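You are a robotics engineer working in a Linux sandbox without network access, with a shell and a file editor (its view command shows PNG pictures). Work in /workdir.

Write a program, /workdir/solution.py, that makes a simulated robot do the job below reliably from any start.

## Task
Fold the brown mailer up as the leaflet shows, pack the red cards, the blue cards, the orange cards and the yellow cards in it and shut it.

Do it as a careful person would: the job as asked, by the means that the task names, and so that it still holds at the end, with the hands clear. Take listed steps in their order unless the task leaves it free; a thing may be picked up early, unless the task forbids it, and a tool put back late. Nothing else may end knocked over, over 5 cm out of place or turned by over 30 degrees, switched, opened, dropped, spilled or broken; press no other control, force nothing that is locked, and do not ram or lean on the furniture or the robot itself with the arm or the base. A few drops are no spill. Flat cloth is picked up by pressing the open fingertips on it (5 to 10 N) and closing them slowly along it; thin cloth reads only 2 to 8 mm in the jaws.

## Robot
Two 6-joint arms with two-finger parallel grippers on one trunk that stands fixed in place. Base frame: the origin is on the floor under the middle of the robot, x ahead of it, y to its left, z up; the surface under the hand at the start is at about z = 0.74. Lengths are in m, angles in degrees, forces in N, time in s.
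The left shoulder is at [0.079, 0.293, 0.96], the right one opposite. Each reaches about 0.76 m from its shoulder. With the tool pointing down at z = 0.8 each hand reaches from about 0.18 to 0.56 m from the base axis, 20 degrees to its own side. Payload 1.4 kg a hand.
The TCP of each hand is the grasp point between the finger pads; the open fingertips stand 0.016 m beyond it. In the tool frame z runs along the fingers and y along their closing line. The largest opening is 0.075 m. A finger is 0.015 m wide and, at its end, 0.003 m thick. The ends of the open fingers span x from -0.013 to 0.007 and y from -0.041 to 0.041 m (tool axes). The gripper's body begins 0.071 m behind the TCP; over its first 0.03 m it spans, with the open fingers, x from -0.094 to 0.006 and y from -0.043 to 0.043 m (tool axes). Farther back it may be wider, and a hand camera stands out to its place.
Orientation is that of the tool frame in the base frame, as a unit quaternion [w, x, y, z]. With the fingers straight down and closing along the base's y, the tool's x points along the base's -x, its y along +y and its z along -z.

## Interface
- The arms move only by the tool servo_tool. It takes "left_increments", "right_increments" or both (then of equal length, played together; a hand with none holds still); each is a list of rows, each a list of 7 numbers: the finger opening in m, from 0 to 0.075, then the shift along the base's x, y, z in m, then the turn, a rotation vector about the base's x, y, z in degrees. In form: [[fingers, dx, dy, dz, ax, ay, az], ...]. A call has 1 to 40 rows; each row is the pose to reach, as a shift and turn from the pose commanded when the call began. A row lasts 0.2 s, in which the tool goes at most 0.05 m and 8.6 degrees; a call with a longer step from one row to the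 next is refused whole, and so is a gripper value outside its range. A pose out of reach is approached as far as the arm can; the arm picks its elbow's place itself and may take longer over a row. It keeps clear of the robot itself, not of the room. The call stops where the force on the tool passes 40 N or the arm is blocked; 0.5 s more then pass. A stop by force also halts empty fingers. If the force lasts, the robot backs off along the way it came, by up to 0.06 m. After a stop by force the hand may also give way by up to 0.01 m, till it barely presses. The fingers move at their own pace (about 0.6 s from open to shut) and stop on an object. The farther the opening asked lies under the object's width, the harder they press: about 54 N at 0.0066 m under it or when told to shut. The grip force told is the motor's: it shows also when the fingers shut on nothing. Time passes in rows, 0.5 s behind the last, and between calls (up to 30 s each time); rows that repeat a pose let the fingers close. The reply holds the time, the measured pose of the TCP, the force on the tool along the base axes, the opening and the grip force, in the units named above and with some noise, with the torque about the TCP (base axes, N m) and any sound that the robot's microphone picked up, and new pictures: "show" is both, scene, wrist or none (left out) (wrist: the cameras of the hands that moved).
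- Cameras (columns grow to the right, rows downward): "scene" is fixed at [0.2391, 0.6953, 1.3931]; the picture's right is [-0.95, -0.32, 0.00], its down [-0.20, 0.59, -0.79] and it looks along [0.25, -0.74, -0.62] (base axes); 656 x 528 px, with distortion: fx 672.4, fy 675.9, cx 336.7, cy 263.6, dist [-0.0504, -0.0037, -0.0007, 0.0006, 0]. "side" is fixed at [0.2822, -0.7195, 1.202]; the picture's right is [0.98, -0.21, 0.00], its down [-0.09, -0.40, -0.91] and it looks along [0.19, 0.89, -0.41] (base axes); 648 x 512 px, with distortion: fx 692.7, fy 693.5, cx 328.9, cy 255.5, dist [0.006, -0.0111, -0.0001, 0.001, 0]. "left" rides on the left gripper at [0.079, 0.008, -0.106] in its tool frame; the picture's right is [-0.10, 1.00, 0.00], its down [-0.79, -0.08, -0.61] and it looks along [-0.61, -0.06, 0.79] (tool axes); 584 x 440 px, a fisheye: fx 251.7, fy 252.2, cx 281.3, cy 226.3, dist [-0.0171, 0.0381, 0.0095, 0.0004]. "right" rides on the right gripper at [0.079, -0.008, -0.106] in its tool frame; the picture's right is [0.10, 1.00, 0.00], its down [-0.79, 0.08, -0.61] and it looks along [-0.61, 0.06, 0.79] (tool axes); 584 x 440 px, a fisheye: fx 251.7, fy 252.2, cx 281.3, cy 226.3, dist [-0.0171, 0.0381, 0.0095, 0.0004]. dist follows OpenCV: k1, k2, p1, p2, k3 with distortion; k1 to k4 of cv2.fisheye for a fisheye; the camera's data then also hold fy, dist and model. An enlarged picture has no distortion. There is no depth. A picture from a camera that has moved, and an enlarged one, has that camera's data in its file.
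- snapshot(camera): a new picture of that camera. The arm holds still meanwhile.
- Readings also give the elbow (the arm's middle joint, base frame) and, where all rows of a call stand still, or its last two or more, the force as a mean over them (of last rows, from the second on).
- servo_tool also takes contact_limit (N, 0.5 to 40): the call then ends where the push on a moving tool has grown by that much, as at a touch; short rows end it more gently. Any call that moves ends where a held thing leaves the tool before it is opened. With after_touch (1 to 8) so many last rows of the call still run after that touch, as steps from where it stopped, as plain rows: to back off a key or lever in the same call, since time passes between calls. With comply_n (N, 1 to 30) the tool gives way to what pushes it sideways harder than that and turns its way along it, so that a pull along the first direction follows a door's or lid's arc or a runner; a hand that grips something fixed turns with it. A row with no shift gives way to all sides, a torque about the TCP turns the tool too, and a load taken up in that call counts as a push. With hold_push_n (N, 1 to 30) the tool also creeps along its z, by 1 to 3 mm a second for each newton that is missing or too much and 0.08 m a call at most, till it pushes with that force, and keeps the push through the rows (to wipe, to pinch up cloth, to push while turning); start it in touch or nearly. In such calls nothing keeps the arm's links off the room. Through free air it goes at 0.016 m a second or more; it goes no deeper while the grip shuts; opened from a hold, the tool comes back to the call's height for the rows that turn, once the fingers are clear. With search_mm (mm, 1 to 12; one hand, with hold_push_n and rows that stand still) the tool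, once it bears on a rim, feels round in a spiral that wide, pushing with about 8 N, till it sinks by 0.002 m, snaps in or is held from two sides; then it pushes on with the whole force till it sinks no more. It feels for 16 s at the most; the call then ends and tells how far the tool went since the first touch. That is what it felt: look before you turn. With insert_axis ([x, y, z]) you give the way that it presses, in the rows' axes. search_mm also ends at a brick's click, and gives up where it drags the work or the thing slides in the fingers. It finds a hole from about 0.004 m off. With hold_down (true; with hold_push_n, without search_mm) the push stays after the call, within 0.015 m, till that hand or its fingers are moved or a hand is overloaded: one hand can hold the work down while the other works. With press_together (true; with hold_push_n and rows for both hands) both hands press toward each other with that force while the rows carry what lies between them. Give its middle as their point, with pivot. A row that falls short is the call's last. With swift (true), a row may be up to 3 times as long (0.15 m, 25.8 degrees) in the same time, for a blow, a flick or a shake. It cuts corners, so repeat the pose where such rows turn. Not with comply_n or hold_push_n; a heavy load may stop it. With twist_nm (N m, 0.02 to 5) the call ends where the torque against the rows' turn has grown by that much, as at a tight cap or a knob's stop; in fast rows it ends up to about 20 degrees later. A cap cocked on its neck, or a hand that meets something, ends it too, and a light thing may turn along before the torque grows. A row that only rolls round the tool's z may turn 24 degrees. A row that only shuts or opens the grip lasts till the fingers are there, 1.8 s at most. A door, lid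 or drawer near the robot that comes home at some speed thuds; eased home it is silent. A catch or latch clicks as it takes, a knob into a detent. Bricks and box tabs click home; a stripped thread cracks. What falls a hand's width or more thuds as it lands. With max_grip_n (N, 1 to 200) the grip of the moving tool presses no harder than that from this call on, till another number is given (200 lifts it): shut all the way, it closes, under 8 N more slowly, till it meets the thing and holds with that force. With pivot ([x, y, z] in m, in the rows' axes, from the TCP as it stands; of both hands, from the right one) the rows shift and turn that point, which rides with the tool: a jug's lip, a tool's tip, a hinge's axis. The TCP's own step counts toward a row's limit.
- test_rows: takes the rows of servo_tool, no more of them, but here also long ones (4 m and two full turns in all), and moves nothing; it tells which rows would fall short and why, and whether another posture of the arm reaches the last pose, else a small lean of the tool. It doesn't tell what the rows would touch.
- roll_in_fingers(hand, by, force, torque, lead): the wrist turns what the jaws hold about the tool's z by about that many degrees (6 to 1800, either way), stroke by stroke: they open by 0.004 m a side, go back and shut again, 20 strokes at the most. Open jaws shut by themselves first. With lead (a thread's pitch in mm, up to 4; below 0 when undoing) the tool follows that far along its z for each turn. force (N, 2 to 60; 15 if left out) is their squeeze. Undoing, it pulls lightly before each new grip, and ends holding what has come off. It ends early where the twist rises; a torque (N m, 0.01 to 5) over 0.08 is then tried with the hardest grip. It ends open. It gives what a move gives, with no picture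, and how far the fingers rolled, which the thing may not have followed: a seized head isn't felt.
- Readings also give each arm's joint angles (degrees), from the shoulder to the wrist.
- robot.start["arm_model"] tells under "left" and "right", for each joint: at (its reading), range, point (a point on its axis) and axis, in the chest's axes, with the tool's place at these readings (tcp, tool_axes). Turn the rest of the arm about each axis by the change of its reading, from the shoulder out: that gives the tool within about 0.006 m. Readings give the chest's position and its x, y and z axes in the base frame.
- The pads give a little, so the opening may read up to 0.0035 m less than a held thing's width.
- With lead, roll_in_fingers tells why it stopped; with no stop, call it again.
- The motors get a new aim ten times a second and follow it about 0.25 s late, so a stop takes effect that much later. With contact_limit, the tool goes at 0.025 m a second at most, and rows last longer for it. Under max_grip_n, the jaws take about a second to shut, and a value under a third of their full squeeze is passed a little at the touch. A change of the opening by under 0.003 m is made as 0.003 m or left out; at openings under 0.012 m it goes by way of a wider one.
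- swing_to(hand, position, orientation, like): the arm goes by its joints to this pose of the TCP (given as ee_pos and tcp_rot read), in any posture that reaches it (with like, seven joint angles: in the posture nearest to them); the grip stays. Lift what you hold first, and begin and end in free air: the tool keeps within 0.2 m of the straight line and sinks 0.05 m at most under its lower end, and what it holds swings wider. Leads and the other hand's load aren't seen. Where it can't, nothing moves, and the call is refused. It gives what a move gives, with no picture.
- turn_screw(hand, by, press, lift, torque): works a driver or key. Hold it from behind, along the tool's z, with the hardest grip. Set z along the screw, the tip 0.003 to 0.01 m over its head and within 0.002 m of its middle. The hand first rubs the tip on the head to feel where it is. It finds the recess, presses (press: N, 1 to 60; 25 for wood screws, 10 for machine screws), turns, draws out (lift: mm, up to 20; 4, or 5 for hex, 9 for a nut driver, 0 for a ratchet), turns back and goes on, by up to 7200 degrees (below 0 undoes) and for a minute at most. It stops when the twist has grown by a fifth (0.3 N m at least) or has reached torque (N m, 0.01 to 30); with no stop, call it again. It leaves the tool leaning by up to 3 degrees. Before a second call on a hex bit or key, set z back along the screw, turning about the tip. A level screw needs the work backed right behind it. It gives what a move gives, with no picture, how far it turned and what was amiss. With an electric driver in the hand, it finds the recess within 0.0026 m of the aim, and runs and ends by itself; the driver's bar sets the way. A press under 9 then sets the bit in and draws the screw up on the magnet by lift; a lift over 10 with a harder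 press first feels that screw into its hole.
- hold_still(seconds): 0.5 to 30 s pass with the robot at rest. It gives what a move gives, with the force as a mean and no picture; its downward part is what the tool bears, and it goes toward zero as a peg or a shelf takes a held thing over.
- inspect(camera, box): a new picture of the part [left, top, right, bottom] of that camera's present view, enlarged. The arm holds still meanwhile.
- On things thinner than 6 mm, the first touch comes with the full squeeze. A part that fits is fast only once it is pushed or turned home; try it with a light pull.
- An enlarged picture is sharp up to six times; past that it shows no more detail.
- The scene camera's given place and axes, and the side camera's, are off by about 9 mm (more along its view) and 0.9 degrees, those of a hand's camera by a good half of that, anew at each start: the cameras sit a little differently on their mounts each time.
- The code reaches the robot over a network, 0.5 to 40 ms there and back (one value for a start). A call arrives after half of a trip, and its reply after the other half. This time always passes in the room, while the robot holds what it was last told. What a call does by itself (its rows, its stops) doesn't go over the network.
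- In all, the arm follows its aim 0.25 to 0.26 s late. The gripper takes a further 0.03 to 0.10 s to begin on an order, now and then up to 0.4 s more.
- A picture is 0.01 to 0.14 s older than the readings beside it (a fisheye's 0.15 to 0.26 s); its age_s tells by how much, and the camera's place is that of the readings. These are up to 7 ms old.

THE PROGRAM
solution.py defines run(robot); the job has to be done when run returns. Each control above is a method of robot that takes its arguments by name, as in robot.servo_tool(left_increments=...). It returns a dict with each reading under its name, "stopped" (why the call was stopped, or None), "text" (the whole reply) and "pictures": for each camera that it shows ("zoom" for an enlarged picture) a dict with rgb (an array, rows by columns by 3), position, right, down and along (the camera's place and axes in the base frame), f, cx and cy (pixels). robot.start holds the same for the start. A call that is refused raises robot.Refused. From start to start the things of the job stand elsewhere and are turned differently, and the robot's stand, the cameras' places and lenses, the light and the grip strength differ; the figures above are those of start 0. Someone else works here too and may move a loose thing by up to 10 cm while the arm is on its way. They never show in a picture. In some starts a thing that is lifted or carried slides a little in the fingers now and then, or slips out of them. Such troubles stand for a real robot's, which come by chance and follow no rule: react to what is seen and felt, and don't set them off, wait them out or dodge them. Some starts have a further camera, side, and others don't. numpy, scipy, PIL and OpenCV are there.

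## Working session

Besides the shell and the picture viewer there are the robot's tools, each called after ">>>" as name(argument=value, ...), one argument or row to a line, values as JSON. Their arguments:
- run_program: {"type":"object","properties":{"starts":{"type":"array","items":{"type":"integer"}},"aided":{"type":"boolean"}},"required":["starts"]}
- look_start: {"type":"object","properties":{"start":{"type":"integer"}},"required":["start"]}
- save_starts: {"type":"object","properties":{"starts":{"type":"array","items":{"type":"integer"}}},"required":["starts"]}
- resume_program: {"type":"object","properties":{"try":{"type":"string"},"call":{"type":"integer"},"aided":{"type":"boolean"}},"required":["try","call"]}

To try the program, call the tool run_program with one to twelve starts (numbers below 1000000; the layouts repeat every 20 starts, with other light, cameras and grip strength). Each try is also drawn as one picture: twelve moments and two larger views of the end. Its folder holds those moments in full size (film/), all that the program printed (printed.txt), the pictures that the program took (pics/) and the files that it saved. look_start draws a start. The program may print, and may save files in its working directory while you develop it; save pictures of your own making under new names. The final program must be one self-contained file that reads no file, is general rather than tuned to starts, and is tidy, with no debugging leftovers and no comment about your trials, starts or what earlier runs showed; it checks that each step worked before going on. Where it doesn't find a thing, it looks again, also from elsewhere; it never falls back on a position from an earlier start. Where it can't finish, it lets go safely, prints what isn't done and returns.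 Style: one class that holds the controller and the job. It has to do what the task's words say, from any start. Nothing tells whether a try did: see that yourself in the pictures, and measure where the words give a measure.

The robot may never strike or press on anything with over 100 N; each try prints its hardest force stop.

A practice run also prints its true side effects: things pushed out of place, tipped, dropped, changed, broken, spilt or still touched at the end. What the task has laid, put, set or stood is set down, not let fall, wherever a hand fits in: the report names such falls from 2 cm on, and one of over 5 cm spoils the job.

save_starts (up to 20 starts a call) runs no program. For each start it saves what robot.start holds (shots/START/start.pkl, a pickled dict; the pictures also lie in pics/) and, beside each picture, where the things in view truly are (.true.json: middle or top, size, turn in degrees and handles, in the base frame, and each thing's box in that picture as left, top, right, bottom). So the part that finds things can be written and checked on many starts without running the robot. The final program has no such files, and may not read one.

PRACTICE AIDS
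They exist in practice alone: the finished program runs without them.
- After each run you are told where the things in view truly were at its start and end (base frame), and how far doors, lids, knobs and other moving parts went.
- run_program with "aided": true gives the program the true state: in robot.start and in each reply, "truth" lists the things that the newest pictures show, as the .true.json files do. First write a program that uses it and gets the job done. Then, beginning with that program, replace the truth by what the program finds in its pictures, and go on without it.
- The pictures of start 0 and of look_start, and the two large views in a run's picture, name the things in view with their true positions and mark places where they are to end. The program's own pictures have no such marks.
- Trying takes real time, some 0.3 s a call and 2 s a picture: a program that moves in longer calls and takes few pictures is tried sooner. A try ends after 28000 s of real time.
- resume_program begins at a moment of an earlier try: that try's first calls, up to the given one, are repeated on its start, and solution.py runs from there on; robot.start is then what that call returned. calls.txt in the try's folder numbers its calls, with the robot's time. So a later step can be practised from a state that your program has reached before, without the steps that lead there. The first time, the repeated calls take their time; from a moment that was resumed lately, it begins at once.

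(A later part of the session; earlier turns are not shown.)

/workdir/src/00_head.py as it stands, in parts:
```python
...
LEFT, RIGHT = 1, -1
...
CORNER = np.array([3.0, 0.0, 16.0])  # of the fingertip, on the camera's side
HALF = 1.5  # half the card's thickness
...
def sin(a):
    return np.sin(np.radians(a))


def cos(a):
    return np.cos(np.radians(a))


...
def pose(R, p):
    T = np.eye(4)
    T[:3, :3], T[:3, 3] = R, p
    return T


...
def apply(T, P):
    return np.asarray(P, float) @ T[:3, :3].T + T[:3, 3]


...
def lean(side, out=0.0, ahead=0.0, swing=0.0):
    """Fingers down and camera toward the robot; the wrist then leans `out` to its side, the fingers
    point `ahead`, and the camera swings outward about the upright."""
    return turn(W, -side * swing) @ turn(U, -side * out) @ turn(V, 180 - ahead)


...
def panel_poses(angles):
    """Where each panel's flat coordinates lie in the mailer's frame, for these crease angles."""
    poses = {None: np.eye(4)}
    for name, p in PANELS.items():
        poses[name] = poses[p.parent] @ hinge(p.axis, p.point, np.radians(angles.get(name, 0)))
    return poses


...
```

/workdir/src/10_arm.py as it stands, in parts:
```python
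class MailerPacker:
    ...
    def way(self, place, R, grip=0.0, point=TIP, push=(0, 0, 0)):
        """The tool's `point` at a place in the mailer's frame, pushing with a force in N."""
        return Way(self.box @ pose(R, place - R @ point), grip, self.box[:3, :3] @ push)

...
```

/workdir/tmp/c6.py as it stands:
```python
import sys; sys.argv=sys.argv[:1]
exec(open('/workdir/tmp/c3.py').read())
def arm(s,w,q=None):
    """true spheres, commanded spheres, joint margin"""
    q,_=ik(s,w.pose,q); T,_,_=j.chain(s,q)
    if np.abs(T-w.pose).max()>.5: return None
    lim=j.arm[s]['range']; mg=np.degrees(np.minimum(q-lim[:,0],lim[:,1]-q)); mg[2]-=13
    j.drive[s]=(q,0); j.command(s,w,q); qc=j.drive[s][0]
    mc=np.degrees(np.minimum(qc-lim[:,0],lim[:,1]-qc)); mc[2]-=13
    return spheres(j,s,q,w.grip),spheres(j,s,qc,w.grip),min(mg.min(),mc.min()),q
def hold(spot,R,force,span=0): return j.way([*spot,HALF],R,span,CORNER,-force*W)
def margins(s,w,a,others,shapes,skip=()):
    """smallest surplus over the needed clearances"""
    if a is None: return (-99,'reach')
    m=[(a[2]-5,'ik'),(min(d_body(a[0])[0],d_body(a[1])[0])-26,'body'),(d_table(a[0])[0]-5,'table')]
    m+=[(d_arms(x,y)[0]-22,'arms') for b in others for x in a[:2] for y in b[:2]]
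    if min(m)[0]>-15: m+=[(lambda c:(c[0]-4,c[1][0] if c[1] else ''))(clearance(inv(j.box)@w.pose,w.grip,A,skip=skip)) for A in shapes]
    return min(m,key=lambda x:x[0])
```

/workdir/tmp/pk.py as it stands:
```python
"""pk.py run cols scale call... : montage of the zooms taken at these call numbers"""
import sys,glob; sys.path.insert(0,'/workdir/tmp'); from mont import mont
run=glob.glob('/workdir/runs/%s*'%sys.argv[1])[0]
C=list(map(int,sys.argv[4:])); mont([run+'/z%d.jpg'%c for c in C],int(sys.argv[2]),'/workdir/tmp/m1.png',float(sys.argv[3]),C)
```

>>> resume_program(
  try="044_start14",
  call=82,
  aided=true,
)

```text
start 14: the program ran to its end; ended at 442 s after 82 calls; force stops 0; side effects: none; picture: runs/053_start14/film.png
truly, at the start (base frame, m): brown mailer middle [0.387, -0.012, 0.741], turned -91.0 degrees; red cards middle [0.493, 0.213, 0.749], turned 0.0 degrees; brown mailer inside top [0.391, -0.012, 0.743], turned -91.0 degrees; blue cards middle [0.595, -0.2, 0.749], turned 2.0 degrees; orange cards middle [0.585, 0.191, 0.749], turned 10.0 degrees; yellow cards middle [0.673, -0.243, 0.749], turned -17.0 degrees; pink ticket roll middle [0.288, -0.433, 0.755], turned -65.0 degrees; pink ticket roll middle [0.36, -0.432, 0.755], turned -15.0 degrees; pink ticket roll middle [0.422, -0.388, 0.755], turned 10.0 degrees; pink ticket roll middle [0.284, -0.36, 0.755], turned -90.0 degrees; pink ticket roll middle [0.356, -0.358, 0.755], turned -40.0 degrees; peg stand middle [0.547, -0.39, 0.767], turned -90.0 degrees; brown mailer right inner wall middle [0.384, -0.198, 0.741], turned to 0.0 degrees (shut 90.0, open 0.0); brown mailer left inner wall middle [0.391, 0.175, 0.741], turned to 0.0 degrees (shut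 90.0, open 0.0); brown mailer right wall top middle [0.385, -0.167, 0.741], turned to 0.0 degrees (shut 90.0, open 0.0); brown mailer left wall top middle [0.39, 0.143, 0.741], turned to 0.0 degrees (shut 90.0, open 0.0)
truly, at the end (base frame, m): brown mailer middle [0.391, 0.006, 0.742], turned -90.0 degrees; red cards middle [0.493, 0.213, 0.749], turned 0.0 degrees; brown mailer inside top [0.395, 0.006, 0.743], turned -90.0 degrees; blue cards middle [0.595, -0.2, 0.749], turned 2.0 degrees; orange cards middle [0.585, 0.191, 0.749], turned 10.0 degrees; yellow cards middle [0.673, -0.243, 0.749], turned -17.0 degrees; brown mailer right inner wall middle [0.392, -0.18, 0.748], turned to 12.9 degrees (shut 90.0, open 0.0); brown mailer left inner wall middle [0.39, 0.192, 0.748], turned to 11.7 degrees (shut 90.0, open 0.0); brown mailer right wall top middle [0.392, -0.149, 0.742], turned to 0.4 degrees (shut 90.0, open 0.0); brown mailer left wall top middle [0.39, 0.161, 0.742], turned to 0.6 degrees (shut 90.0, open 0.0); brown mailer right front ear middle [0.32, -0.112, 0.769], turned to -13.1 degrees (shut 90.0, open 0.0); brown mailer left front ear middle [0.318, 0.123, 0.769], turned to -13.1 degrees (shut 90.0, open 0.0); pink ticket roll middle [0.356, -0.358, 0.755], turned -40.0 degrees; brown mailer right outer wall middle [0.392, -0.117, 0.742], turned to -0.0 degrees (shut 90.0, open 0.0); brown mailer left outer wall middle [0.39, 0.128, 0.742], turned to 0.0 degrees (shut 90.0, open 0.0); brown mailer right back ear middle [0.472, -0.11, 0.767], turned to -23.5 degrees (shut 90.0, open 0.0)
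truly, parts that move: brown mailer right inner wall turns from 90 (shut) to 0 (open) degrees: 0 at the start, -0.2 to 36.4 on the way, 12.9 at the end; brown mailer left inner wall turns from 90 (shut) to 0 (open) degrees: 0 at the start, 0 to 35.6 on the way, 11.7 at the end; brown mailer right wall top turns from 90 (shut) to 0 (open) degrees: 0 at the start, 0 to 4 on the way, 0.4 at the end; brown mailer left wall top turns from 90 (shut) to 0 (open) degrees: 0 at the start, 0 to 4.8 on the way, 0.6 at the end; brown mailer left lid wing turns from 90 (shut) to 0 (open) degrees: 103.7 at the start, 89.4 to 103.7 on the way, 89.4 at the end; brown mailer right lid wing turns from 90 (shut) to 0 (open) degrees: 103.6 at the start, 103.5 to 129.6 on the way, 103.5 at the end; brown mailer right back ear turns from 90 (shut) to 0 (open) degrees: 0.1 at the start, -44.5 to 0.1 on the way, -23.5 at the end; brown mailer tuck flap turns from 90 (shut) to 0 (open) degrees: 103.6 at the start, 103.6 to 103.6 on the way, 103.6 at the end
wing grip 2.2
140.4
#89 t279 z: back 137 beL -5 beR -5 front 1 lid -125 wL 90 off [-1.   0.7  0. ] 0.7 tilt 0
6 149.2
#92 t284 press: back 145 beL -18 beR -18 flap 104 lid -133 wL 90 wR 128 off [-7.1  2.1  0. ] 0.8 tilt 0
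9 152.2
#94 t286 press: back 148 beL -27 beR -27 flap 104 lid -138 wL 90 wR 128 off [-7.1  2.1  0. ] 0.8 tilt 0
12 154.5
#96 t287 press: back 151 beL -37 beR -37 flap 104 lid -140 wL 89 wR 128 off [-7.1  2.1  0. ] 0.8 tilt 0
15 154.7
#98 t289 press: back 151 beL -40 beR -40 flap 104 lid -140 wL 90 wR 128 off [-7.1  2.1  0. ] 0.8 tilt 0
18 154.8
#100 t290 press: back 151 beL -41 beR -41 flap 104 lid -140 wL 90 wR 128 off [-7.   2.2  0. ] 0.7 tilt 0
21 154.9
#102 t291 press: back 151 beL -41 beR -41 flap 104 lid -140 wL 90 wR 129 off [-7.   1.7  0. ] 0.7 tilt 0
24 154.9
#104 t293 press: back 151 beL -42 beR -42 flap 104 lid -140 wL 90 wR 129 off [-7.   1.7  0. ] 0.7 tilt 0
#107 t323 dwelt: back 152 beL -44 beR -44 flap 104 lid -140 wL 90 wR 130 off [-7.   1.7  0. ] 0.7 tilt 0
#112 t331 back: back 88 beL -24 flap 104 lid -76 wL 90 off [-7.   1.2  0. ] 0.5 tilt 0
#117 t336 back wall: back 81 beL -24 flap 104 lid -75 wL 89 off [-14.1  -2.3   0. ] 0.4 tilt 0
#119 t336 locate: back 81 beL -24 flap 104 lid -75 wL 89 off [-14.1  -2.3   0. ] 0.4 tilt 0
== checkpoint back call 119
pinch 62.5 54.3 28.0
#128 t353 pinched: back 81 front 14 off [-0.2  0.   0. ] -0.0 tilt 0
#134 t367 pressed: back 81 beL -24 beR -24 feL -25 feR -25 front 146 lid -76 off [ 0.8 -0.4  0. ] -0.1 tilt 0
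#140 t405 front wall: back 81 beR -24 feL -13 feR -13 front 88 wR 104 off [ 1.2 -0.1  0. ] 0.0 tilt 0
#142 t405 locate: back 81 beR -24 feL -13 feR -13 front 88 wR 104 off [ 1.2 -0.1  0. ] 0.0 tilt 0
== checkpoint front call 142
pinch 66.0 56.8 31.9
pinch 62.9 56.3 32.4
#160 t442 locate: beR -24 feL -13 feR -13 iL 12 iR 13 off [-0.2 -1.4  0. ] 0.1 tilt 0
    (front unseen)     (back unseen) == checkpoint inner call 164
```

```bash
cd /workdir; python3 tmp/pk.py 053 3 0.66 104 106 107
```

```text
(no output)
```

View /workdir/tmp/m1.png

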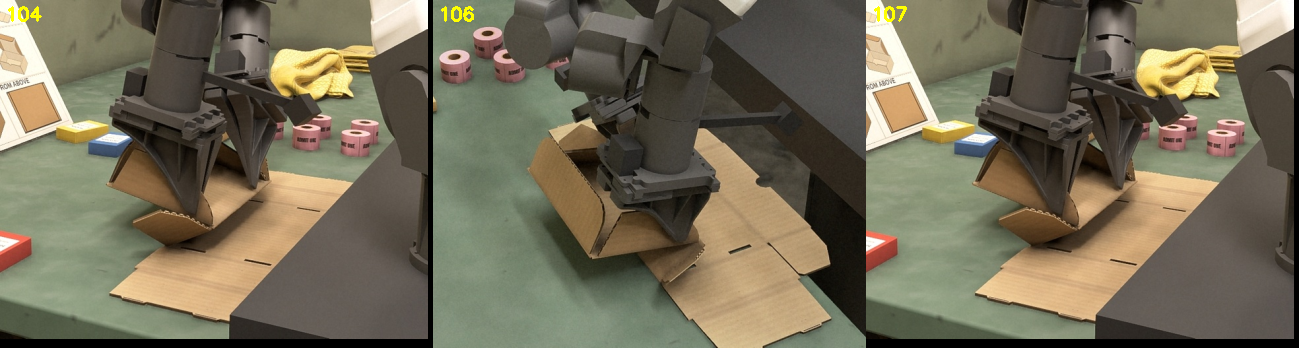

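```bash
cd /workdir; sed -i 's/for b in others for x in a\[:2\] for y in b\[:2\]\]/for b in others if b for x in a[:2] for y in b[:2]]/' tmp/c6.py; cat > tmp/c7.py <<'E'
exec(open('/workdir/tmp/c6.py').read())
s=LEFT
for bx in (322,):
    j.box=pose(np.eye(3),[bx,10,741.5]); P=[];S=[]
    for a,b in ((137,14),(160,24)):
        A={'back':a,'lid':b-a,'flap':104,('wing',1):90,('wing',-1):104,('back ear',1):(137-a)*3,('back ear',-1):(137-a)*3}; lid=panel_poses(A)['lid']
        w=j.way(apply(lid,(148,82,19.5)),lid[:3,:3]@lean(s,0,0),0,np.zeros(3),6*(cos(a)*W-sin(a)*U)); r=arm(s,w); P.append(r); S.append(A)
        print(a,margins(s,w,r,[],[A],[('wing',1),'lid']))
    res=[]
    for v,out,ah,sw in itertools.product((-20,-35,-50),(-24,-12,0,12,24),(10,22,34),(0,30,60,90)):
        w=j.way(apply(lid,(131,v,HALF)),lean(-s,out,ah,sw),0,CORNER,-20*W); mm=margins(-s,w,arm(-s,w),P,S[-1:],('lid','back')); res.append((round(mm[0]),str(mm[1]),v,out,ah,sw))
    res.sort(reverse=True); print(bx,res[:14])
E
python3 tmp/c7.py
```

```text
137 (np.float64(12.310261899657196), 'flap')
160 (np.float64(-4.025898897629212), 'body')
322 [(8, "('wing', -1)", -35, -24, 34, 90), (4, 'arms', -50, -24, 22, 90), (3, "('wing', -1)", -35, 0, 34, 60), (1, 'body', -35, -12, 34, 60), (1, 'arms', -20, -24, 34, 90), (1, "('wing', -1)", -35, -12, 34, 90), (-1, 'body', -50, -12, 34, 60), (-1, "('wing', -1)", -50, -24, 34, 90), (-2, 'body', -35, 12, 22, 30), (-2, "('wing', -1)", -20, 12, 34, 60), (-3, 'arms', -20, 0, 34, 60), (-3, "('wing', -1)", -35, 12, 34, 60), (-3, "('wing', -1)", -35, 12, 22, 60), (-3, "('wing', -1)", -50, -12, 34, 90)]
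```

```bash
cd /workdir && ls && wc -l src/*.py && cat src/00_head.py src/10_arm.py
```

```text
__pycache__
b.sh
dev
mk.sh
pics
runs
shots
solution.py
src
start0
tmp
  149 src/00_head.py
  169 src/10_arm.py
  287 src/30_fold.py
   95 src/90_dev.py
  700 total
"""Folds a roll-end mailer, packs four packs of cards in it and shuts it.

Lengths are in mm and angles in degrees, except joint angles (radians). The mailer's frame has its
origin in the middle of the base panel, u toward the lid, v to the left and w up.
"""
import re
from collections import namedtuple

import cv2
import numpy as np
from scipy.optimize import least_squares
from scipy.spatial.transform import Rotation

LEFT, RIGHT = 1, -1
HAND = {LEFT: 'left', RIGHT: 'right'}
JOINTS = [0, 1, 3, 4, 5, 6]
U, V, W = np.eye(3)

SERVO_GIVE = np.radians([0.72, 0.72, 0.72, 5.3, 5.3, 5.3])  # per N m
DRIVE_GIVE = np.radians([0.0, 0.04, 0.14, 0.5, 0.5, 0.5])  # per N m, unseen by the encoders
JOINT_LAG = np.radians([0.12, 0.3, 0.25, 0.2, 0.23, 0.14])  # from friction
LINK_WEIGHT = 9.81 * np.array([0.2, 1.47, 0.98, 0.47, 0.40, 0.75])
TIP = np.array([-3.0, 0.0, 16.0])
CORNER = np.array([3.0, 0.0, 16.0])  # of the fingertip, on the camera's side
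HALF = 1.5  # half the card's thickness

Way = namedtuple('Way', 'pose grip push at', defaults=[np.zeros(3), TIP])
Panel = namedtuple('Panel', 'parent axis point outline')


def sin(a):
    return np.sin(np.radians(a))


def cos(a):
    return np.cos(np.radians(a))


def unit(v):
    return np.asarray(v, float) / np.linalg.norm(v)


def rot(v):
    return cv2.Rodrigues(np.asarray(v, float))[0]


def turn(axis, angle):
    return rot(np.asarray(axis) * np.radians(angle))


def rotvec(R):
    return Rotation.from_matrix(R).as_rotvec()


def pose(R, p):
    T = np.eye(4)
    T[:3, :3], T[:3, 3] = R, p
    return T


def inv(T):
    return pose(T[:3, :3].T, -T[:3, :3].T @ T[:3, 3])


def hinge(axis, point, radians):
    R = rot(np.asarray(axis) * radians)
    return pose(R, point - R @ point)


def apply(T, P):
    return np.asarray(P, float) @ T[:3, :3].T + T[:3, 3]


def blend(A, B, t):
    R = rot(t * rotvec(B[:3, :3] @ A[:3, :3].T)) @ A[:3, :3]
    return pose(R, A[:3, 3] + t * (B[:3, 3] - A[:3, 3]))


def lean(side, out=0.0, ahead=0.0, swing=0.0):
    """Fingers down and camera toward the robot; the wrist then leans `out` to its side, the fingers
    point `ahead`, and the camera swings outward about the upright."""
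    return turn(W, -side * swing) @ turn(U, -side * out) @ turn(V, 180 - ahead)


def inside(outline, P):
    x, y = P[:, 0, None], P[:, 1, None]
    a, b = outline, np.roll(outline, -1, 0)
    cross = (b[:, 0] - a[:, 0]) * (y - a[:, 1]) / (b[:, 1] - a[:, 1] + 1e-12) + a[:, 0]
    return (((a[:, 1] > y) != (b[:, 1] > y)) & (x < cross)).sum(1) % 2 == 1


def finger_points(grip, which=(1, -1)):
    """Points on the fingers' faces, in the tool's frame."""
    h = np.r_[np.arange(0, 40, 1.0), np.arange(40, 79, 3.0)][:, None]
    back = np.interp(h, [0, 48, 60, 66], [-9, -50, -72, -92])
    x = back + (3.5 - back) * np.linspace(0, 1, 7)
    thick = np.interp(h, [0, 26, 65], [2.5, 7, 23])
    faces = [np.broadcast_arrays(x, k * (grip / 2 + t), TIP[2] - h) for k in which for t in (0, thick)]
    return np.concatenate([np.stack(f, -1).reshape(-1, 3) for f in faces])


def blank_panels():
    panels = {}

    def add(name, parent, axis, point, outline):
        panels[name] = Panel(parent, axis, np.array(point, float), np.array(outline, float))

    def mirror(points):
        return [(u, -v) for u, v in points][::-1]

    notch = [(-121.7 + 11 * cos(a), 11 * sin(a)) for a in np.linspace(90, -90, 7)]
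    corner = [(278 + 20 * cos(a), 57 + 20 * sin(a)) for a in np.linspace(0, 90, 5)] + [(246.6, 77)]
    ear = [(67.3, 90), (120, 90), (117, 126), (104, 148.7), (71, 148.7), (67.3, 145)]
    half = [(61.2, 158.1), (58.5, 213.2), (46, 213.2), (43.5, 216.6), (24, 216.6), (21.5, 213.2)]
    wing = [(124, 82), (240, 82), (224, 130), (177, 130), (160, 122.3), (143, 111), (131, 98)]
    add('base', None, V, (0, 0, 0), [(-64, -93.3), (64, -93.3), (64, 93.3), (-64, 93.3)])
    add('front', 'base', V, (-64, 0, 0), [(-64, -90), (-64, 90), (-121.7, 90)] + notch + [(-121.7, -90)])
    add('back', 'base', -V, (64, 0, 0), [(64, -90), (122.3, -90), (122.3, 90), (64, 90)])
    add('lid', 'back', -V, (122.3, 0, 0), [(122.3, -82), (246.6, -82), (246.6, 82), (122.3, 82)])
    add('flap', 'lid', -V, (246.6, 0, 0), mirror(corner) + corner)
    for s in HAND:
        for name, parent, v, outline in (
                ('back ear', 'back', 90, ear),
                ('front ear', 'front', 90, [(-u, v) for u, v in ear][::-1]),
                ('outer', 'base', 93.3, [(-65.5, 93.3), (65.5, 93.3), (65.5, 151.3), (-65.5, 151.3)]),
                ('top', ('outer', s), 151.3, [(-61.5, 151.3), (61.5, 151.3), (61.2, 158.1), (-61.2, 158.1)]),
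                ('inner', ('top', s), 158.1, half + [(-u, v) for u, v in half][::-1]),
                ('wing', 'lid', 82, wing)):
            add((name, s), parent, s * U, (0, s * v, 0), outline if s > 0 else mirror(outline))
    return panels


PANELS = blank_panels()
SLOTS = [np.array([(a * 20.5, b * 83.7), (a * 47, b * 83.7), (a * 47, b * 88.3), (a * 20.5, b * 88.3)])
         for a in (1, -1) for b in (1, -1)]


def panel_poses(angles):
    """Where each panel's flat coordinates lie in the mailer's frame, for these crease angles."""
    poses = {None: np.eye(4)}
    for name, p in PANELS.items():
        poses[name] = poses[p.parent] @ hinge(p.axis, p.point, np.radians(angles.get(name, 0)))
    return poses


class Setback(Exception):
    """A step did not work and trying again did not help."""


class MailerPacker:
    def __init__(self, robot):
        self.robot = robot
        self.reading = robot.start
        self.arm = {s: self.load_arm(s) for s in HAND}
        self.trim = {s: np.zeros(12) for s in HAND}
        self.aim = {s: self.read_pose(s) for s in HAND}
        self.goal = {s: Way(self.tool(s), 1000 * self.reading[HAND[s] + '_grip_width'], np.zeros(3)) for s in HAND}
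        self.drive = {s: (self.joints(s), 0) for s in HAND}
        self.box = np.eye(4)
        self.angles = {}
        self.heard = []

    # ---- Kinematics ----

    def load_arm(self, s):
        start = self.robot.start
        model = start['arm_model'][HAND[s]]
        chest = pose(np.array(start['chest axes']).T, 1000 * np.array(start['chest position']))
        axes = Rotation.from_matrix(np.array(model['tool_axes']).T).as_matrix()
        return dict(at=np.radians(model['at'])[JOINTS], range=np.radians(model['range'])[JOINTS],
                    point=apply(chest, 1000 * np.array(model['point'])[JOINTS]),
                    axis=np.array([unit(model['axis'][i]) for i in JOINTS]) @ chest[:3, :3].T,
                    tool=chest @ pose(axes, 1000 * np.array(model['tcp'])))

    def chain(self, s, q):
        """The tool's pose, and a point on and the axis of each joint."""
        arm, T, points, axes = self.arm[s], np.eye(4), [], []
        for point, axis, angle in zip(arm['point'], arm['axis'], q - arm['at']):
            points.append(T[:3, :3] @ point + T[:3, 3])
            axes.append(T[:3, :3] @ axis)
            T = T @ hinge(axis, point, angle)
        return T @ arm['tool'], np.array(points), np.array(axes)

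    def solve(self, s, target, q):
        """The joint angles near q that put the tool at the target, and whether they do."""
        q = np.array(q, float)
        for _ in range(50):
            T, points, axes = self.chain(s, q)
            error = np.r_[(target[:3, 3] - T[:3, 3]) / 1000, rotvec(target[:3, :3] @ T[:3, :3].T)]
            if np.abs(error).max() < 2e-5:
                break
            J = np.vstack([np.cross(axes, T[:3, 3] - points).T / 1000, axes.T])
            step = np.linalg.solve(J.T @ J + 1e-5 * np.eye(6), J.T @ error)
            q += step * min(1, 0.4 / np.abs(step).max())
        return q, np.abs(error).max() < 1e-3

    def weight_torque(self, s, q):
        T, P, axes = self.chain(s, q)
        centres = np.array([P[1], *(P[1:5] + P[2:6]) / 2, apply(T, [-35, 0, -100])])
        arms = np.array([LINK_WEIGHT[i:] @ (centres[i:] - P[i]) for i in range(6)]) / 1000
        return axes[:, 1] * arms[:, 0] - axes[:, 0] * arms[:, 1]

    def slack(self, s, q):
        """How far the joints truly lie from their readings."""
        return self.trim[s][:6] + (DRIVE_GIVE + self.trim[s][6:]) * self.weight_torque(s, q)

    def read_pose(self, s):
        w, x, y, z = self.reading[HAND[s] + '_tcp_rot']
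        return pose(Rotation.from_quat([x, y, z, w]).as_matrix(), 1000 * np.array(self.reading[HAND[s] + '_ee_pos']))

    def joints(self, s):
        return self.solve(s, self.read_pose(s), np.radians(self.reading[HAND[s] + '_joint angles'])[JOINTS])[0]

    def tool(self, s):
        q = self.joints(s)
        return self.chain(s, q + self.slack(s, q))[0]

    def tip(self, s, point=TIP):
        return apply(inv(self.box) @ self.tool(s), point)

    def load(self, s):
        """The force with which the fingertips push, from how far the joints trail their aims."""
        q = self.joints(s)
        T, points, axes = self.chain(s, q)
        levers = np.cross(axes, apply(T, TIP) - points) / 1000
        weights = 1 / np.array([3, 3, 3, 1, 1, 1])
        torque = (self.solve(s, self.aim[s], q)[0] - self.drive[s][1] - q) / SERVO_GIVE
        return self.box[:3, :3].T @ np.linalg.lstsq(levers * weights[:, None], torque * weights, rcond=None)[0]

    def opening(self, s):
        return 1000 * self.reading[HAND[s] + '_grip_width']

    # ---- Motion ----

    def way(self, place, R, grip=0.0, point=TIP, push=(0, 0, 0)):
        """The tool's `point` at a place in the mailer's frame, pushing with a force in N."""
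        return Way(self.box @ pose(R, place - R @ point), grip, self.box[:3, :3] @ push)

    def shifted(self, way, shift=(0, 0, 0), grip=None, push=(0, 0, 0)):
        R = self.box[:3, :3]
        return Way(pose(way.pose[:3, :3], way.pose[:3, 3] + R @ shift), way.grip if grip is None else grip, R @ push, way.at)

    def command(self, s, way, q):
        """The pose to ask for so that the soft arm reaches the way point and pushes as it says."""
        q, _ = self.solve(s, way.pose, q)
        T, points, axes = self.chain(s, q)
        torque = np.cross(axes, apply(T, way.at) - points) @ way.push / 1000
        wanted = q - self.slack(s, q) + (SERVO_GIVE + DRIVE_GIVE) * torque
        last, lead = self.drive[s]
        self.drive[s] = wanted, np.clip(lead + 2 * (wanted - last), -JOINT_LAG, JOINT_LAG)
        return self.chain(s, sum(self.drive[s]))[0], q

    def move(self, paths, speed=120.0, rest=0, **options):
        """Runs the hands' way points side by side at a speed in mm/s; tells whether all were reached."""
        paths = {s: [self.goal[s]] + (p if isinstance(p, list) else [p]) for s, p in paths.items()}
        rows = {s: [] for s in paths}
        q = {s: self.joints(s) for s in paths}
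        for i in range(1, max(map(len, paths.values()))):
            legs = {s: (p[min(i - 1, len(p) - 1)], p[min(i, len(p) - 1)]) for s, p in paths.items()}
            count = max(self.row_count(a, b, speed) for a, b in legs.values())
            for s, (a, b) in legs.items():
                for t in np.arange(1, count + 1) / count:
                    way = Way(blend(a.pose, b.pose, t), *(x + t * (y - x) for x, y in zip(a[1:], b[1:])))
                    aim, q[s] = self.command(s, way, q[s])
                    rows[s].append((aim, way.grip))
        for s in paths:
            rows[s] += rows[s][-1:] * rest
            self.goal[s] = paths[s][-1]
        return self.play(rows, options)

    @staticmethod
    def row_count(a, b, speed):
        shift = np.linalg.norm(b.pose[:3, 3] - a.pose[:3, 3]) + 2 * np.linalg.norm(b.push - a.push)
        angle = np.degrees(np.linalg.norm(rotvec(b.pose[:3, :3] @ a.pose[:3, :3].T)))
        return max(1, int(np.ceil(max(5 * shift / speed, angle / min(7, speed / 8), 1.5 * abs(b.grip - a.grip) / speed))))

    def play(self, rows, options):
        while any(rows.values()):
            rows, increments = self.limit_steps(rows), {}
            for s, path in rows.items():
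                start, part = self.aim[s], path[:40]
                increments[HAND[s] + '_increments'] = [
                    np.r_[np.clip(grip, 0, 75) / 1000, (T[:3, 3] - start[:3, 3]) / 1000,
                          np.degrees(rotvec(T[:3, :3] @ start[:3, :3].T))].tolist() for T, grip in part]
                self.aim[s] = part[-1][0]
            self.reading = self.robot.servo_tool(**increments, **options)
            text, done = self.reading['text'], 40
            self.heard += [line for line in text.split('\n') if 'click' in line]
            if self.reading['stopped'] or 'short by' in text:
                self.aim.update({s: self.read_pose(s) for s in rows})
                slip = re.search(r'row (\d+).*left the tool', text)
                if not slip:
                    self.goal.update({s: Way(self.tool(s), self.goal[s].grip, np.zeros(3)) for s in rows})
                    return False
                done = max(1, int(slip[1]) - 1)
            rows = {s: path[done:] for s, path in rows.items()}
        return True

    def limit_steps(self, rows):
        """Splits the rows that are longer than the robot takes."""
        last, split = {s: self.aim[s] for s in rows}, {s: [] for s in rows}
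        for row in zip(*rows.values()):
            steps = [inv(last[s]) @ T for s, (T, _) in zip(rows, row)]
            count = int(max(max(np.linalg.norm(D[:3, 3]) / 45, np.linalg.norm(rotvec(D[:3, :3])) / 0.14) for D in steps)) + 1
            for s, (T, grip) in zip(rows, row):
                split[s] += [(blend(last[s], T, (i + 1) / count), grip) for i in range(count)]
                last[s] = T
        return split

    def against(self, angles, panel, spot, R, grip=0.0, finger=(1, -1), gap=0.0):
        """The way point with the fingertip behind a spot of a panel's outer face, as deep as lets the
        finger just touch the panel."""
        T = panel_poses(angles)[panel]
        point = TIP + V * np.mean(finger) * grip / 2
        points = (finger_points(grip, finger) - point) @ R.T @ T[:3, :3] + [*spot, 0]
        depth = points[inside(PANELS[panel].outline, points), 2].max(initial=0)
        return self.way(apply(T, [*spot, -HALF - depth - gap]), R, grip, point)
```

```bash
cd /workdir && cat src/30_fold.py
```

```text
    # ---- Holding ----

    def place(self, way):
        return apply(inv(self.box) @ way.pose, TIP)

    def route(self, s, way, height, wide=None):
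        """Way points that rise to a height, go round the mailer that wide, and come down to the way point."""
        ways = [self.shifted(w, max(0, height - self.place(w)[2]) * W) for w in (self.goal[s], way)]
        if wide:
            ways[1:1] = [self.shifted(w, max(0, wide - s * self.place(w)[1]) * s * V) for w in ways]
        return ways + [way]

    def hold_down(self, s, spot, R, span=0, slant=20, force=20.0):
        way = self.way([*spot, HALF], R, span, CORNER)
        self.move({s: self.route(s, self.shifted(way, 16 * W - slant * U), 75) + [self.shifted(way, 9 * W)]})
        self.move({s: [way, self.shifted(way, push=-force * W)]}, speed=60)

    def lift_off(self, s, slant=12):
        here = self.shifted(self.goal[s])
        self.move({s: [here, here, self.shifted(here, 12 * W)]}, speed=80)
        above = self.shifted(here, 75 * W - slant * U)
        self.move({s: [self.shifted(here, 18 * W - slant * U), above, self.shifted(above, max(0, 130 - s * self.place(here)[1]) * s * V)]})

    def park(self, *hands, height=85):
        self.move({s: self.route(s, self.way((-10, s * 235, 110), lean(s, 20, 15)), height, 200) for s in hands})

    # ---- Creasing ----

    def pinch_up(self, s, edge, inward, R, length, force, angle=32):
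        """Raises a flat panel with one hand: one fingertip presses on the card beyond the crease while
        the other squeezes the panel's edge and rolls it up. Tells whether the edge stayed on the pad."""
        across, axis = V * np.sign(inward @ R[:, 1]), np.cross(W, inward)
        foot = edge + (length + 74) / 2 * inward + HALF * W

        def reach(a):
            return foot - edge - length * ((1 - cos(a)) * inward + sin(a) * W) + HALF * W

        def at(a, grip, push=0.0, more=0):
            d = reach(a)
            roll = np.degrees(np.arctan2(-d[2], d @ inward)) + more
            span = 75 if grip == 75 else np.linalg.norm(d)
            way = self.way(foot, turn(axis, roll) @ R, grip, CORNER + across * span / 2, -push * W)
            return way._replace(at=CORNER + across * span / 5)

        self.move({s: self.route(s, self.shifted(at(0, 75), 10 * W), 0 if self.goal[s].grip == 75 else 75)})
        self.move({s: [at(0, 75), at(0, 75, force)]}, speed=50, rest=1)
        self.move({s: at(0, 20, force)}, speed=400, rest=7, max_grip_n=0.6 * force)
        first = self.opening(s)
        if first > length:
            self.move({s: [at(a, 20, force, 5) for a in np.linspace(0, angle, 5)[1:]]}, speed=50, rest=1)
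        held = first > length and self.opening(s) > length - 6
        self.note('pinch', first, self.opening(s), self.tip(s, CORNER - across * self.opening(s) / 2)[2])
        self.move({s: self.goal[s]._replace(grip=75)}, speed=400, rest=3, max_grip_n=200)
        loose = self.shifted(self.goal[s])
        self.move({s: [loose, self.shifted(loose, 12 * W - 6 * inward), self.shifted(at(0, 75), 40 * W - 8 * inward)]}, speed=80)
        return held

    def pad_arc(self, crease, inward, R, length, angles, push=0.0, bite=13):
        """Way points of a finger pad that folds a panel: first by its edge, then by its face."""
        pad = TIP - V * 20 * np.sign(inward @ R[:, 1])
        slope = np.degrees(np.arcsin(inward @ R[:, 2]))
        ways = []
        for a in angles:
            along, normal = sin(a) * W - cos(a) * inward, -sin(a) * inward - cos(a) * W
            reach = bite * (sin(slope) * inward - cos(slope) * W if a < 90 - slope else -along)
            place = crease + length * along + HALF * normal + reach
            force = push * np.interp(a, [12, 40], [0, 1])
            ways.append(self.way(place + max(0, 2 - place[2]) * W, R, 40, pad, -force * normal))
        return ways

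    def fold_over(self, s, line, inward, length, R, hold, most, push, dwell=0):
        """Gets a pad under a panel's raised edge and folds the panel over while the other hand holds."""
        arc = self.pad_arc(line, inward, R, length, np.linspace(12, most, 15), push)
        self.move({s: self.route(s, self.shifted(arc[0], 25 * W - 18 * inward), 45) + [self.shifted(arc[0], 4 * W - 10 * inward)]}, speed=90)
        self.hold_down(-s, *hold)
        self.move({s: [self.shifted(arc[0], -6 * inward)] + arc}, speed=50, rest=3)
        self.peek('pressed')
        self.dwell(dwell)
        back = self.pad_arc(line, inward, R, length, np.linspace(most, 60, 7))
        self.move({s: back + [self.shifted(back[-1], 48 * W - 8 * inward)]}, speed=80)
        self.lift_off(-s)

    def dwell(self, seconds):
        """Card that is held folded springs back less."""
        for _ in range(round(seconds / 30)):
            self.reading = self.robot.hold_still(seconds=30)

    def make_room(self, s):
        """Takes the other hand out to its own side."""
        other = self.goal[-s]
        rise, shift = max(0, 85 - self.place(other)[2]) * W, max(0, 190 + s * self.place(other)[1]) * -s * V
        self.move({-s: [self.shifted(other, rise), self.shifted(other, rise + shift)]})

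    def lift_panel(self, s, *pinch):
        self.make_room(s)
        if not any(self.pinch_up(s, *pinch) for _ in range(4)):
            raise Setback('a panel could not be lifted off the table')

    def crease_wing(self, s):
        self.lift_panel(s, np.array([200, s * 130, 0]), -s * V, lean(s, 0, 33), 48, 20)
        self.locate('pinched')
        self.fold_over(s, np.array([200, s * 82, 0]), -s * V, 48, lean(s, 20, 33), ((185, -s * 26), lean(-s, 22, 25)), 172, 4.5, 30)
        self.angles['wing', s] = 90
        self.peek('wing')

    def lift_side(self, s):
        self.lift_panel(s, np.array([0, s * 213.2, 0]), -s * V, lean(s, 0, 15), 59, 20, 36)
        self.angles['inner', s] = 9
        self.park(s)

    def crease_front_wall(self, s):
        self.lift_panel(s, np.array([-121.7, s * 40, 0]), U, lean(s, 0, 20, 90), 57.7, 26, 36)
        self.locate('pinched')
        self.fold_over(s, np.array([-64, s * 22, 0]), U, 57.7, lean(s, -18, 38, 90), ((23, -s * 30), lean(-s, -2, 36, 90), 0, 0, 25), 152, 7, 30)
        self.angles['front'] = 86
        self.peek('front wall')

    def slide(self, target):
        """Draws the blank over the table with a fingertip on each side wall."""
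        def spot(s, box, height=0.0, push=(0, 0, 0)):
            R, u = lean(s, 0, 4, 80), np.clip(285 - apply(self.box, s * 135 * V)[0], 10, 50)
            return Way(pose(R, apply(box, (u, s * 135, HALF + height)) - R @ TIP), 0, np.array(push, float))

        press = -12 * W
        self.move({s: self.route(s, spot(s, self.box, 9), 75) for s in HAND})
        self.move({s: [spot(s, self.box), spot(s, self.box, 0, press)] for s in HAND}, speed=40, rest=1)
        drag = {s: press + 6 * unit((spot(s, target).pose - spot(s, self.box).pose)[:3, 3] + 1e-6) for s in HAND}
        self.move({s: [spot(s, blend(self.box, target, t), 0, drag[s]) for t in np.linspace(0, 1, 5)] for s in HAND}, speed=60, rest=1)
        self.move({s: [spot(s, target, 0, press), spot(s, target), spot(s, target, 75)] for s in HAND}, speed=80)
        self.box = target

    def sweep(self, crease, angle, panel, spot, R, push=0.0, gap=0.0, grip=0.0, finger=(1, -1), sideways=False):
        """The way point that pushes a panel with a crease at that angle."""
        shape = {**self.angles, crease: angle}
        way = self.against(shape, panel, spot, R, grip, finger, gap)
        normal, z = panel_poses(shape)[panel][:3, 2], R[:, 2]
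        if sideways:
            normal = normal + 0.7 * max(0, -z @ normal) / z[1] * V
        return self.shifted(way, push=push * normal)

    def above_table(self, way, height=1.5):
        low = apply(inv(self.box) @ way.pose, finger_points(way.grip))[:, 2].min()
        return way._replace(pose=self.shifted(way, max(0, height - HALF - low) * W).pose)

    def crease_flap(self, s, most=176, dwell=60):
        self.lift_panel(s, np.array([298, s * 40, 0]), -U, lean(s, 0, 38, 90), 51.4, 24, 36)
        self.angles['flap'] = 14
        self.locate('pinched')
        self.stroke_flap(s, most, dwell)

    def stroke_flap(self, s, most=176, dwell=60):
        def at(a, push=0.0, gap=0.0):
            spot = np.interp(a, [60, 150], [284, 281]), s * np.interp(a, [15, 50, 150], [65, 58, 52])
            R, grip = lean(s, np.interp(a, [60, 130], [56, 45]), 18), np.interp(a, [100, 140], [40, 0])
            return self.above_table(self.sweep('flap', a, 'flap', spot, R, push, gap, grip, (s,), True))

        first = self.angles['flap']
        start = at(first, gap=1)
        self.move({s: self.route(s, self.shifted(start, 22 * s * V + 5 * W), 75, 130)})
        self.hold_down(-s, (160, s * 15), lean(-s, 28, 28), force=24)
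        self.move({s: [start] + [at(a, np.interp(a - first, [0, 25], [0, 6.5])) for a in np.linspace(first, most, 16)]}, speed=50, rest=3)
        self.peek('pressed', at=(200, 0, 20))
        self.dwell(dwell)
        back = [at(a) for a in np.linspace(most, 85, 7)]
        self.move({s: back + [self.shifted(back[-1], 50 * s * V + 50 * W)]}, speed=80)
        self.angles['flap'] = 105
        self.lift_off(-s)
        self.peek('flap', at=(200, 0, 20))

    def crease_back_wall(self, s, station, most=160):
        """Takes the lid by a wing and carries it over the base, nearly level: that folds the back wall
        forward and the lid back, out of the hands' way. Then draws the blank to the station."""
        def at(a, pitch, grip=0.0, force=0.0, height=19.5):
            lid = panel_poses({'back': a, 'lid': pitch - a})['lid']
            way = self.way(apply(lid, (148, s * 82, height)), lid[:3, :3] @ lean(s), grip, np.zeros(3), force * (cos(a) * W - sin(a) * U))
            return way._replace(at=apply(inv(way.pose) @ self.box @ lid, (105, s * (82 - 35 * sin(a)), 0)))

        def reached():
            u, _, w = self.tip(s, apply(inv(at(0, 0).pose) @ self.box, (122.3, s * 82, 0)))
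            return np.degrees(np.arctan2(w, u - 64))

        R = lean(-s, 12, 34, 90)
        self.move({s: self.route(s, at(0, 0, 40, height=78), 62) + [at(0, 0, 40)]})
        self.hold_down(-s, (-22, -s * 21), R, slant=0, force=26)
        self.move({s: at(0, 0)}, speed=60, rest=4)
        self.note('wing grip', self.opening(s))
        arc = np.linspace(0, 140, 10)[1:]
        force = np.interp(arc, [30, 70], [9.5, 7.3])
        self.move({s: [at(a, a / 12, 0, f) for a, f in zip(arc, force)],
                   -s: [self.shifted(self.goal[-s], push=0.85 * f * sin(a) * U - 26 * W) for a, f in zip(arc, force)]}, speed=60, rest=2)
        self.note(reached())
        self.peek('z')
        free, top = self.shifted(self.goal[-s]), self.way((28, -s * 50, 44), R, 0, CORNER)
        self.move({-s: [free, self.shifted(free, 55 * W - 5 * U - 35 * s * V), self.shifted(top, 14 * W), top]}, speed=80)
        for force in range(6, 27, 3):
            a = min(most, reached() + 8)
            lid = panel_poses({'back': a, 'lid': 12 - a})['lid']
            self.move({s: at(a, 12, 0, 6), -s: self.way(apply(lid, (131, -s * 50, HALF)), R, 0, CORNER, -force * W)}, speed=40, rest=3)
            self.note(force, reached())
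            self.peek('press', cams=('side',))
            if reached() > most - 4:
                break
        self.dwell(30)
        self.peek('dwelt')
        self.move({-s: [self.shifted(self.goal[-s]), self.shifted(top, 14 * W), self.shifted(top, 50 * W - 50 * U)]}, speed=80)
        self.make_room(s)
        self.move({s: [at(a, 12) for a in np.linspace(most, 92, 5)]}, speed=60, rest=2)
        self.angles.update(back=88, lid=-75)
        self.peek('back')
        self.box = station
        self.move({s: at(92, 12)}, speed=70, rest=2)
        self.move({s: at(92, 12, 30)}, speed=100, rest=2)
        self.move({s: at(92, 12, 30, height=75)})
        self.peek('back wall')

    def crease_ear(self, s, end, most=138, dwell=30):
        """Folds an ear in past the right angle; `end` is 1 at the back and -1 at the front."""
        name = ('back ear' if end > 0 else 'front ear', s)

        def at(a, push=0.0, gap=0.0):
            R = lean(s, 52, 32) if end > 0 else lean(s, np.interp(a, [100, 140], [-12, 0]), 38, 90)
            return self.sweep(name, a, name, (end * 87, s * 135), R, push, gap)

        first = self.angles.get(name, 0)
        start = at(first, gap=12)
        self.move({s: self.route(s, self.shifted(start, 30 * s * V + 25 * W), 85, 175) + [start]})
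        self.move({s: [at(a, np.interp(a - first, [0, 30], [0, 1.8])) for a in np.linspace(first, most, 12)]}, speed=50, rest=3)
        self.peek('pressed')
        self.dwell(dwell)
        back = [at(a) for a in np.linspace(most, 65, 6)]
        self.move({s: back + [self.shifted(back[-1], 45 * s * V + 25 * W)]}, speed=80)
        self.angles[name] = 82
        self.peek('ear')

    def hold_base(self, s):
        self.hold_down(s, (-14, s * 34), lean(s, 0, 28, 84), slant=0, force=18)

    def right_walls(self, s):
        """Pushes the end walls a little past upright, so that they stop as upright as they can."""
        for name, panel, spot, R in (('back', 'back', (104, s * 74), lean(s, 62, 0)), ('front', 'front', (-108, s * 50), lean(s, -12, 30, 90))):
            start = self.sweep(name, 58, panel, spot, R, gap=3)
            aside = 55 * s * V + 20 * W
            self.move({s: self.route(s, self.shifted(start, aside if name == 'back' else 30 * W), 85, 175) + [start]})
            self.move({s: [self.sweep(name, a, panel, spot, R, push) for a, push in ((75, 0), (93, 2))]}, speed=50, rest=8)
            self.move({s: [start, self.shifted(start, aside if name == 'back' else 30 * W)]}, speed=80)
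            self.angles[name] = 85

    def roll_side(self, s):
        """Raises a side wall against the ears, rolls its inner half over them and pinches it home."""
        inner = ('inner', s)

        def behind(outer, top, inward=0.0, down=0.0, gap=0.0):
            shape = {('outer', s): outer, ('top', s): top, inner: self.angles[inner] + min(outer, 5)}
            spot, R = (0, s * np.interp(outer, [0, 30, 70], [208, 196, 175])), lean(s, np.interp(outer, [0, 40], [44, 38]), 24)
            way = self.above_table(self.against(shape, inner, spot, R, np.interp(outer, [60, 90], [0, 48]), (-s,), gap))
            return self.shifted(way, push=-s * inward * V - down * W)

        def astride(v, w, roll, span, inward, down):
            grip = span / cos(roll)
            return self.way((0, s * v, w), lean(s, roll, 24), grip, TIP - s * V * grip / 2, -s * inward * V - down * W)

        self.move({s: self.route(s, self.shifted(behind(0, 0, gap=2), 22 * s * V + 6 * W), 85, 200)})
        rise = [behind(a, min(a, 6), min(a / 8, 2.3) * sin(a), -min(a / 8, 2.3) * cos(a)) for a in np.linspace(0, 90, 10)]
        self.move({s: [behind(0, 0, gap=2)] + rise}, speed=50)
        self.note(self.tip(s, TIP - s * V * self.opening(s) / 2), self.load(s))
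        self.peek('raised')
        for part in (((15, 6, 3), (30, 4.5, 6.5)), ((50, 2, 8.5), (70, 0.8, 9)), ((90, 0.8, 9.5),)):
            self.move({s: [behind(90, *stage) for stage in part]}, speed=40, rest=1)
            self.note(self.tip(s, TIP - s * V * self.opening(s) / 2), self.load(s))
            self.peek('over')
        self.move({s: [astride(69, 50, 28, 27, 1.5, 9.5), astride(69, 38, 18, 26, 2, 8.5)]}, speed=40, max_grip_n=40)
        self.note(self.tip(s, TIP - s * V * self.opening(s) / 2), self.load(s))
        self.peek('down')
        self.move({s: [astride(69, 26, 8, 26, 2, 6), astride(69, 14, 0, 26, 2, 4)]}, speed=40)
        self.note(self.tip(s, TIP - s * V * self.opening(s) / 2), self.load(s))
        self.peek('down')
        self.move({s: [astride(v, 12, 0, 95 - v, 0, 3) for v in (76, 82, 86)]}, speed=30)
        self.peek('down')
        self.move({s: self.goal[s]._replace(grip=0)}, speed=40, rest=5)
        self.note('pinched', self.opening(s), self.heard)
        self.peek('home')
        self.checkpoint('home')
        self.move({s: self.shifted(self.goal[s])._replace(grip=30)}, speed=200, rest=3, max_grip_n=200)
        self.move({s: self.shifted(self.goal[s], 65 * W - 20 * U)}, speed=80)
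        self.angles.update({('outer', s): 90, ('top', s): 90, inner: 90})
        self.park(s)
        self.peek('side')
```

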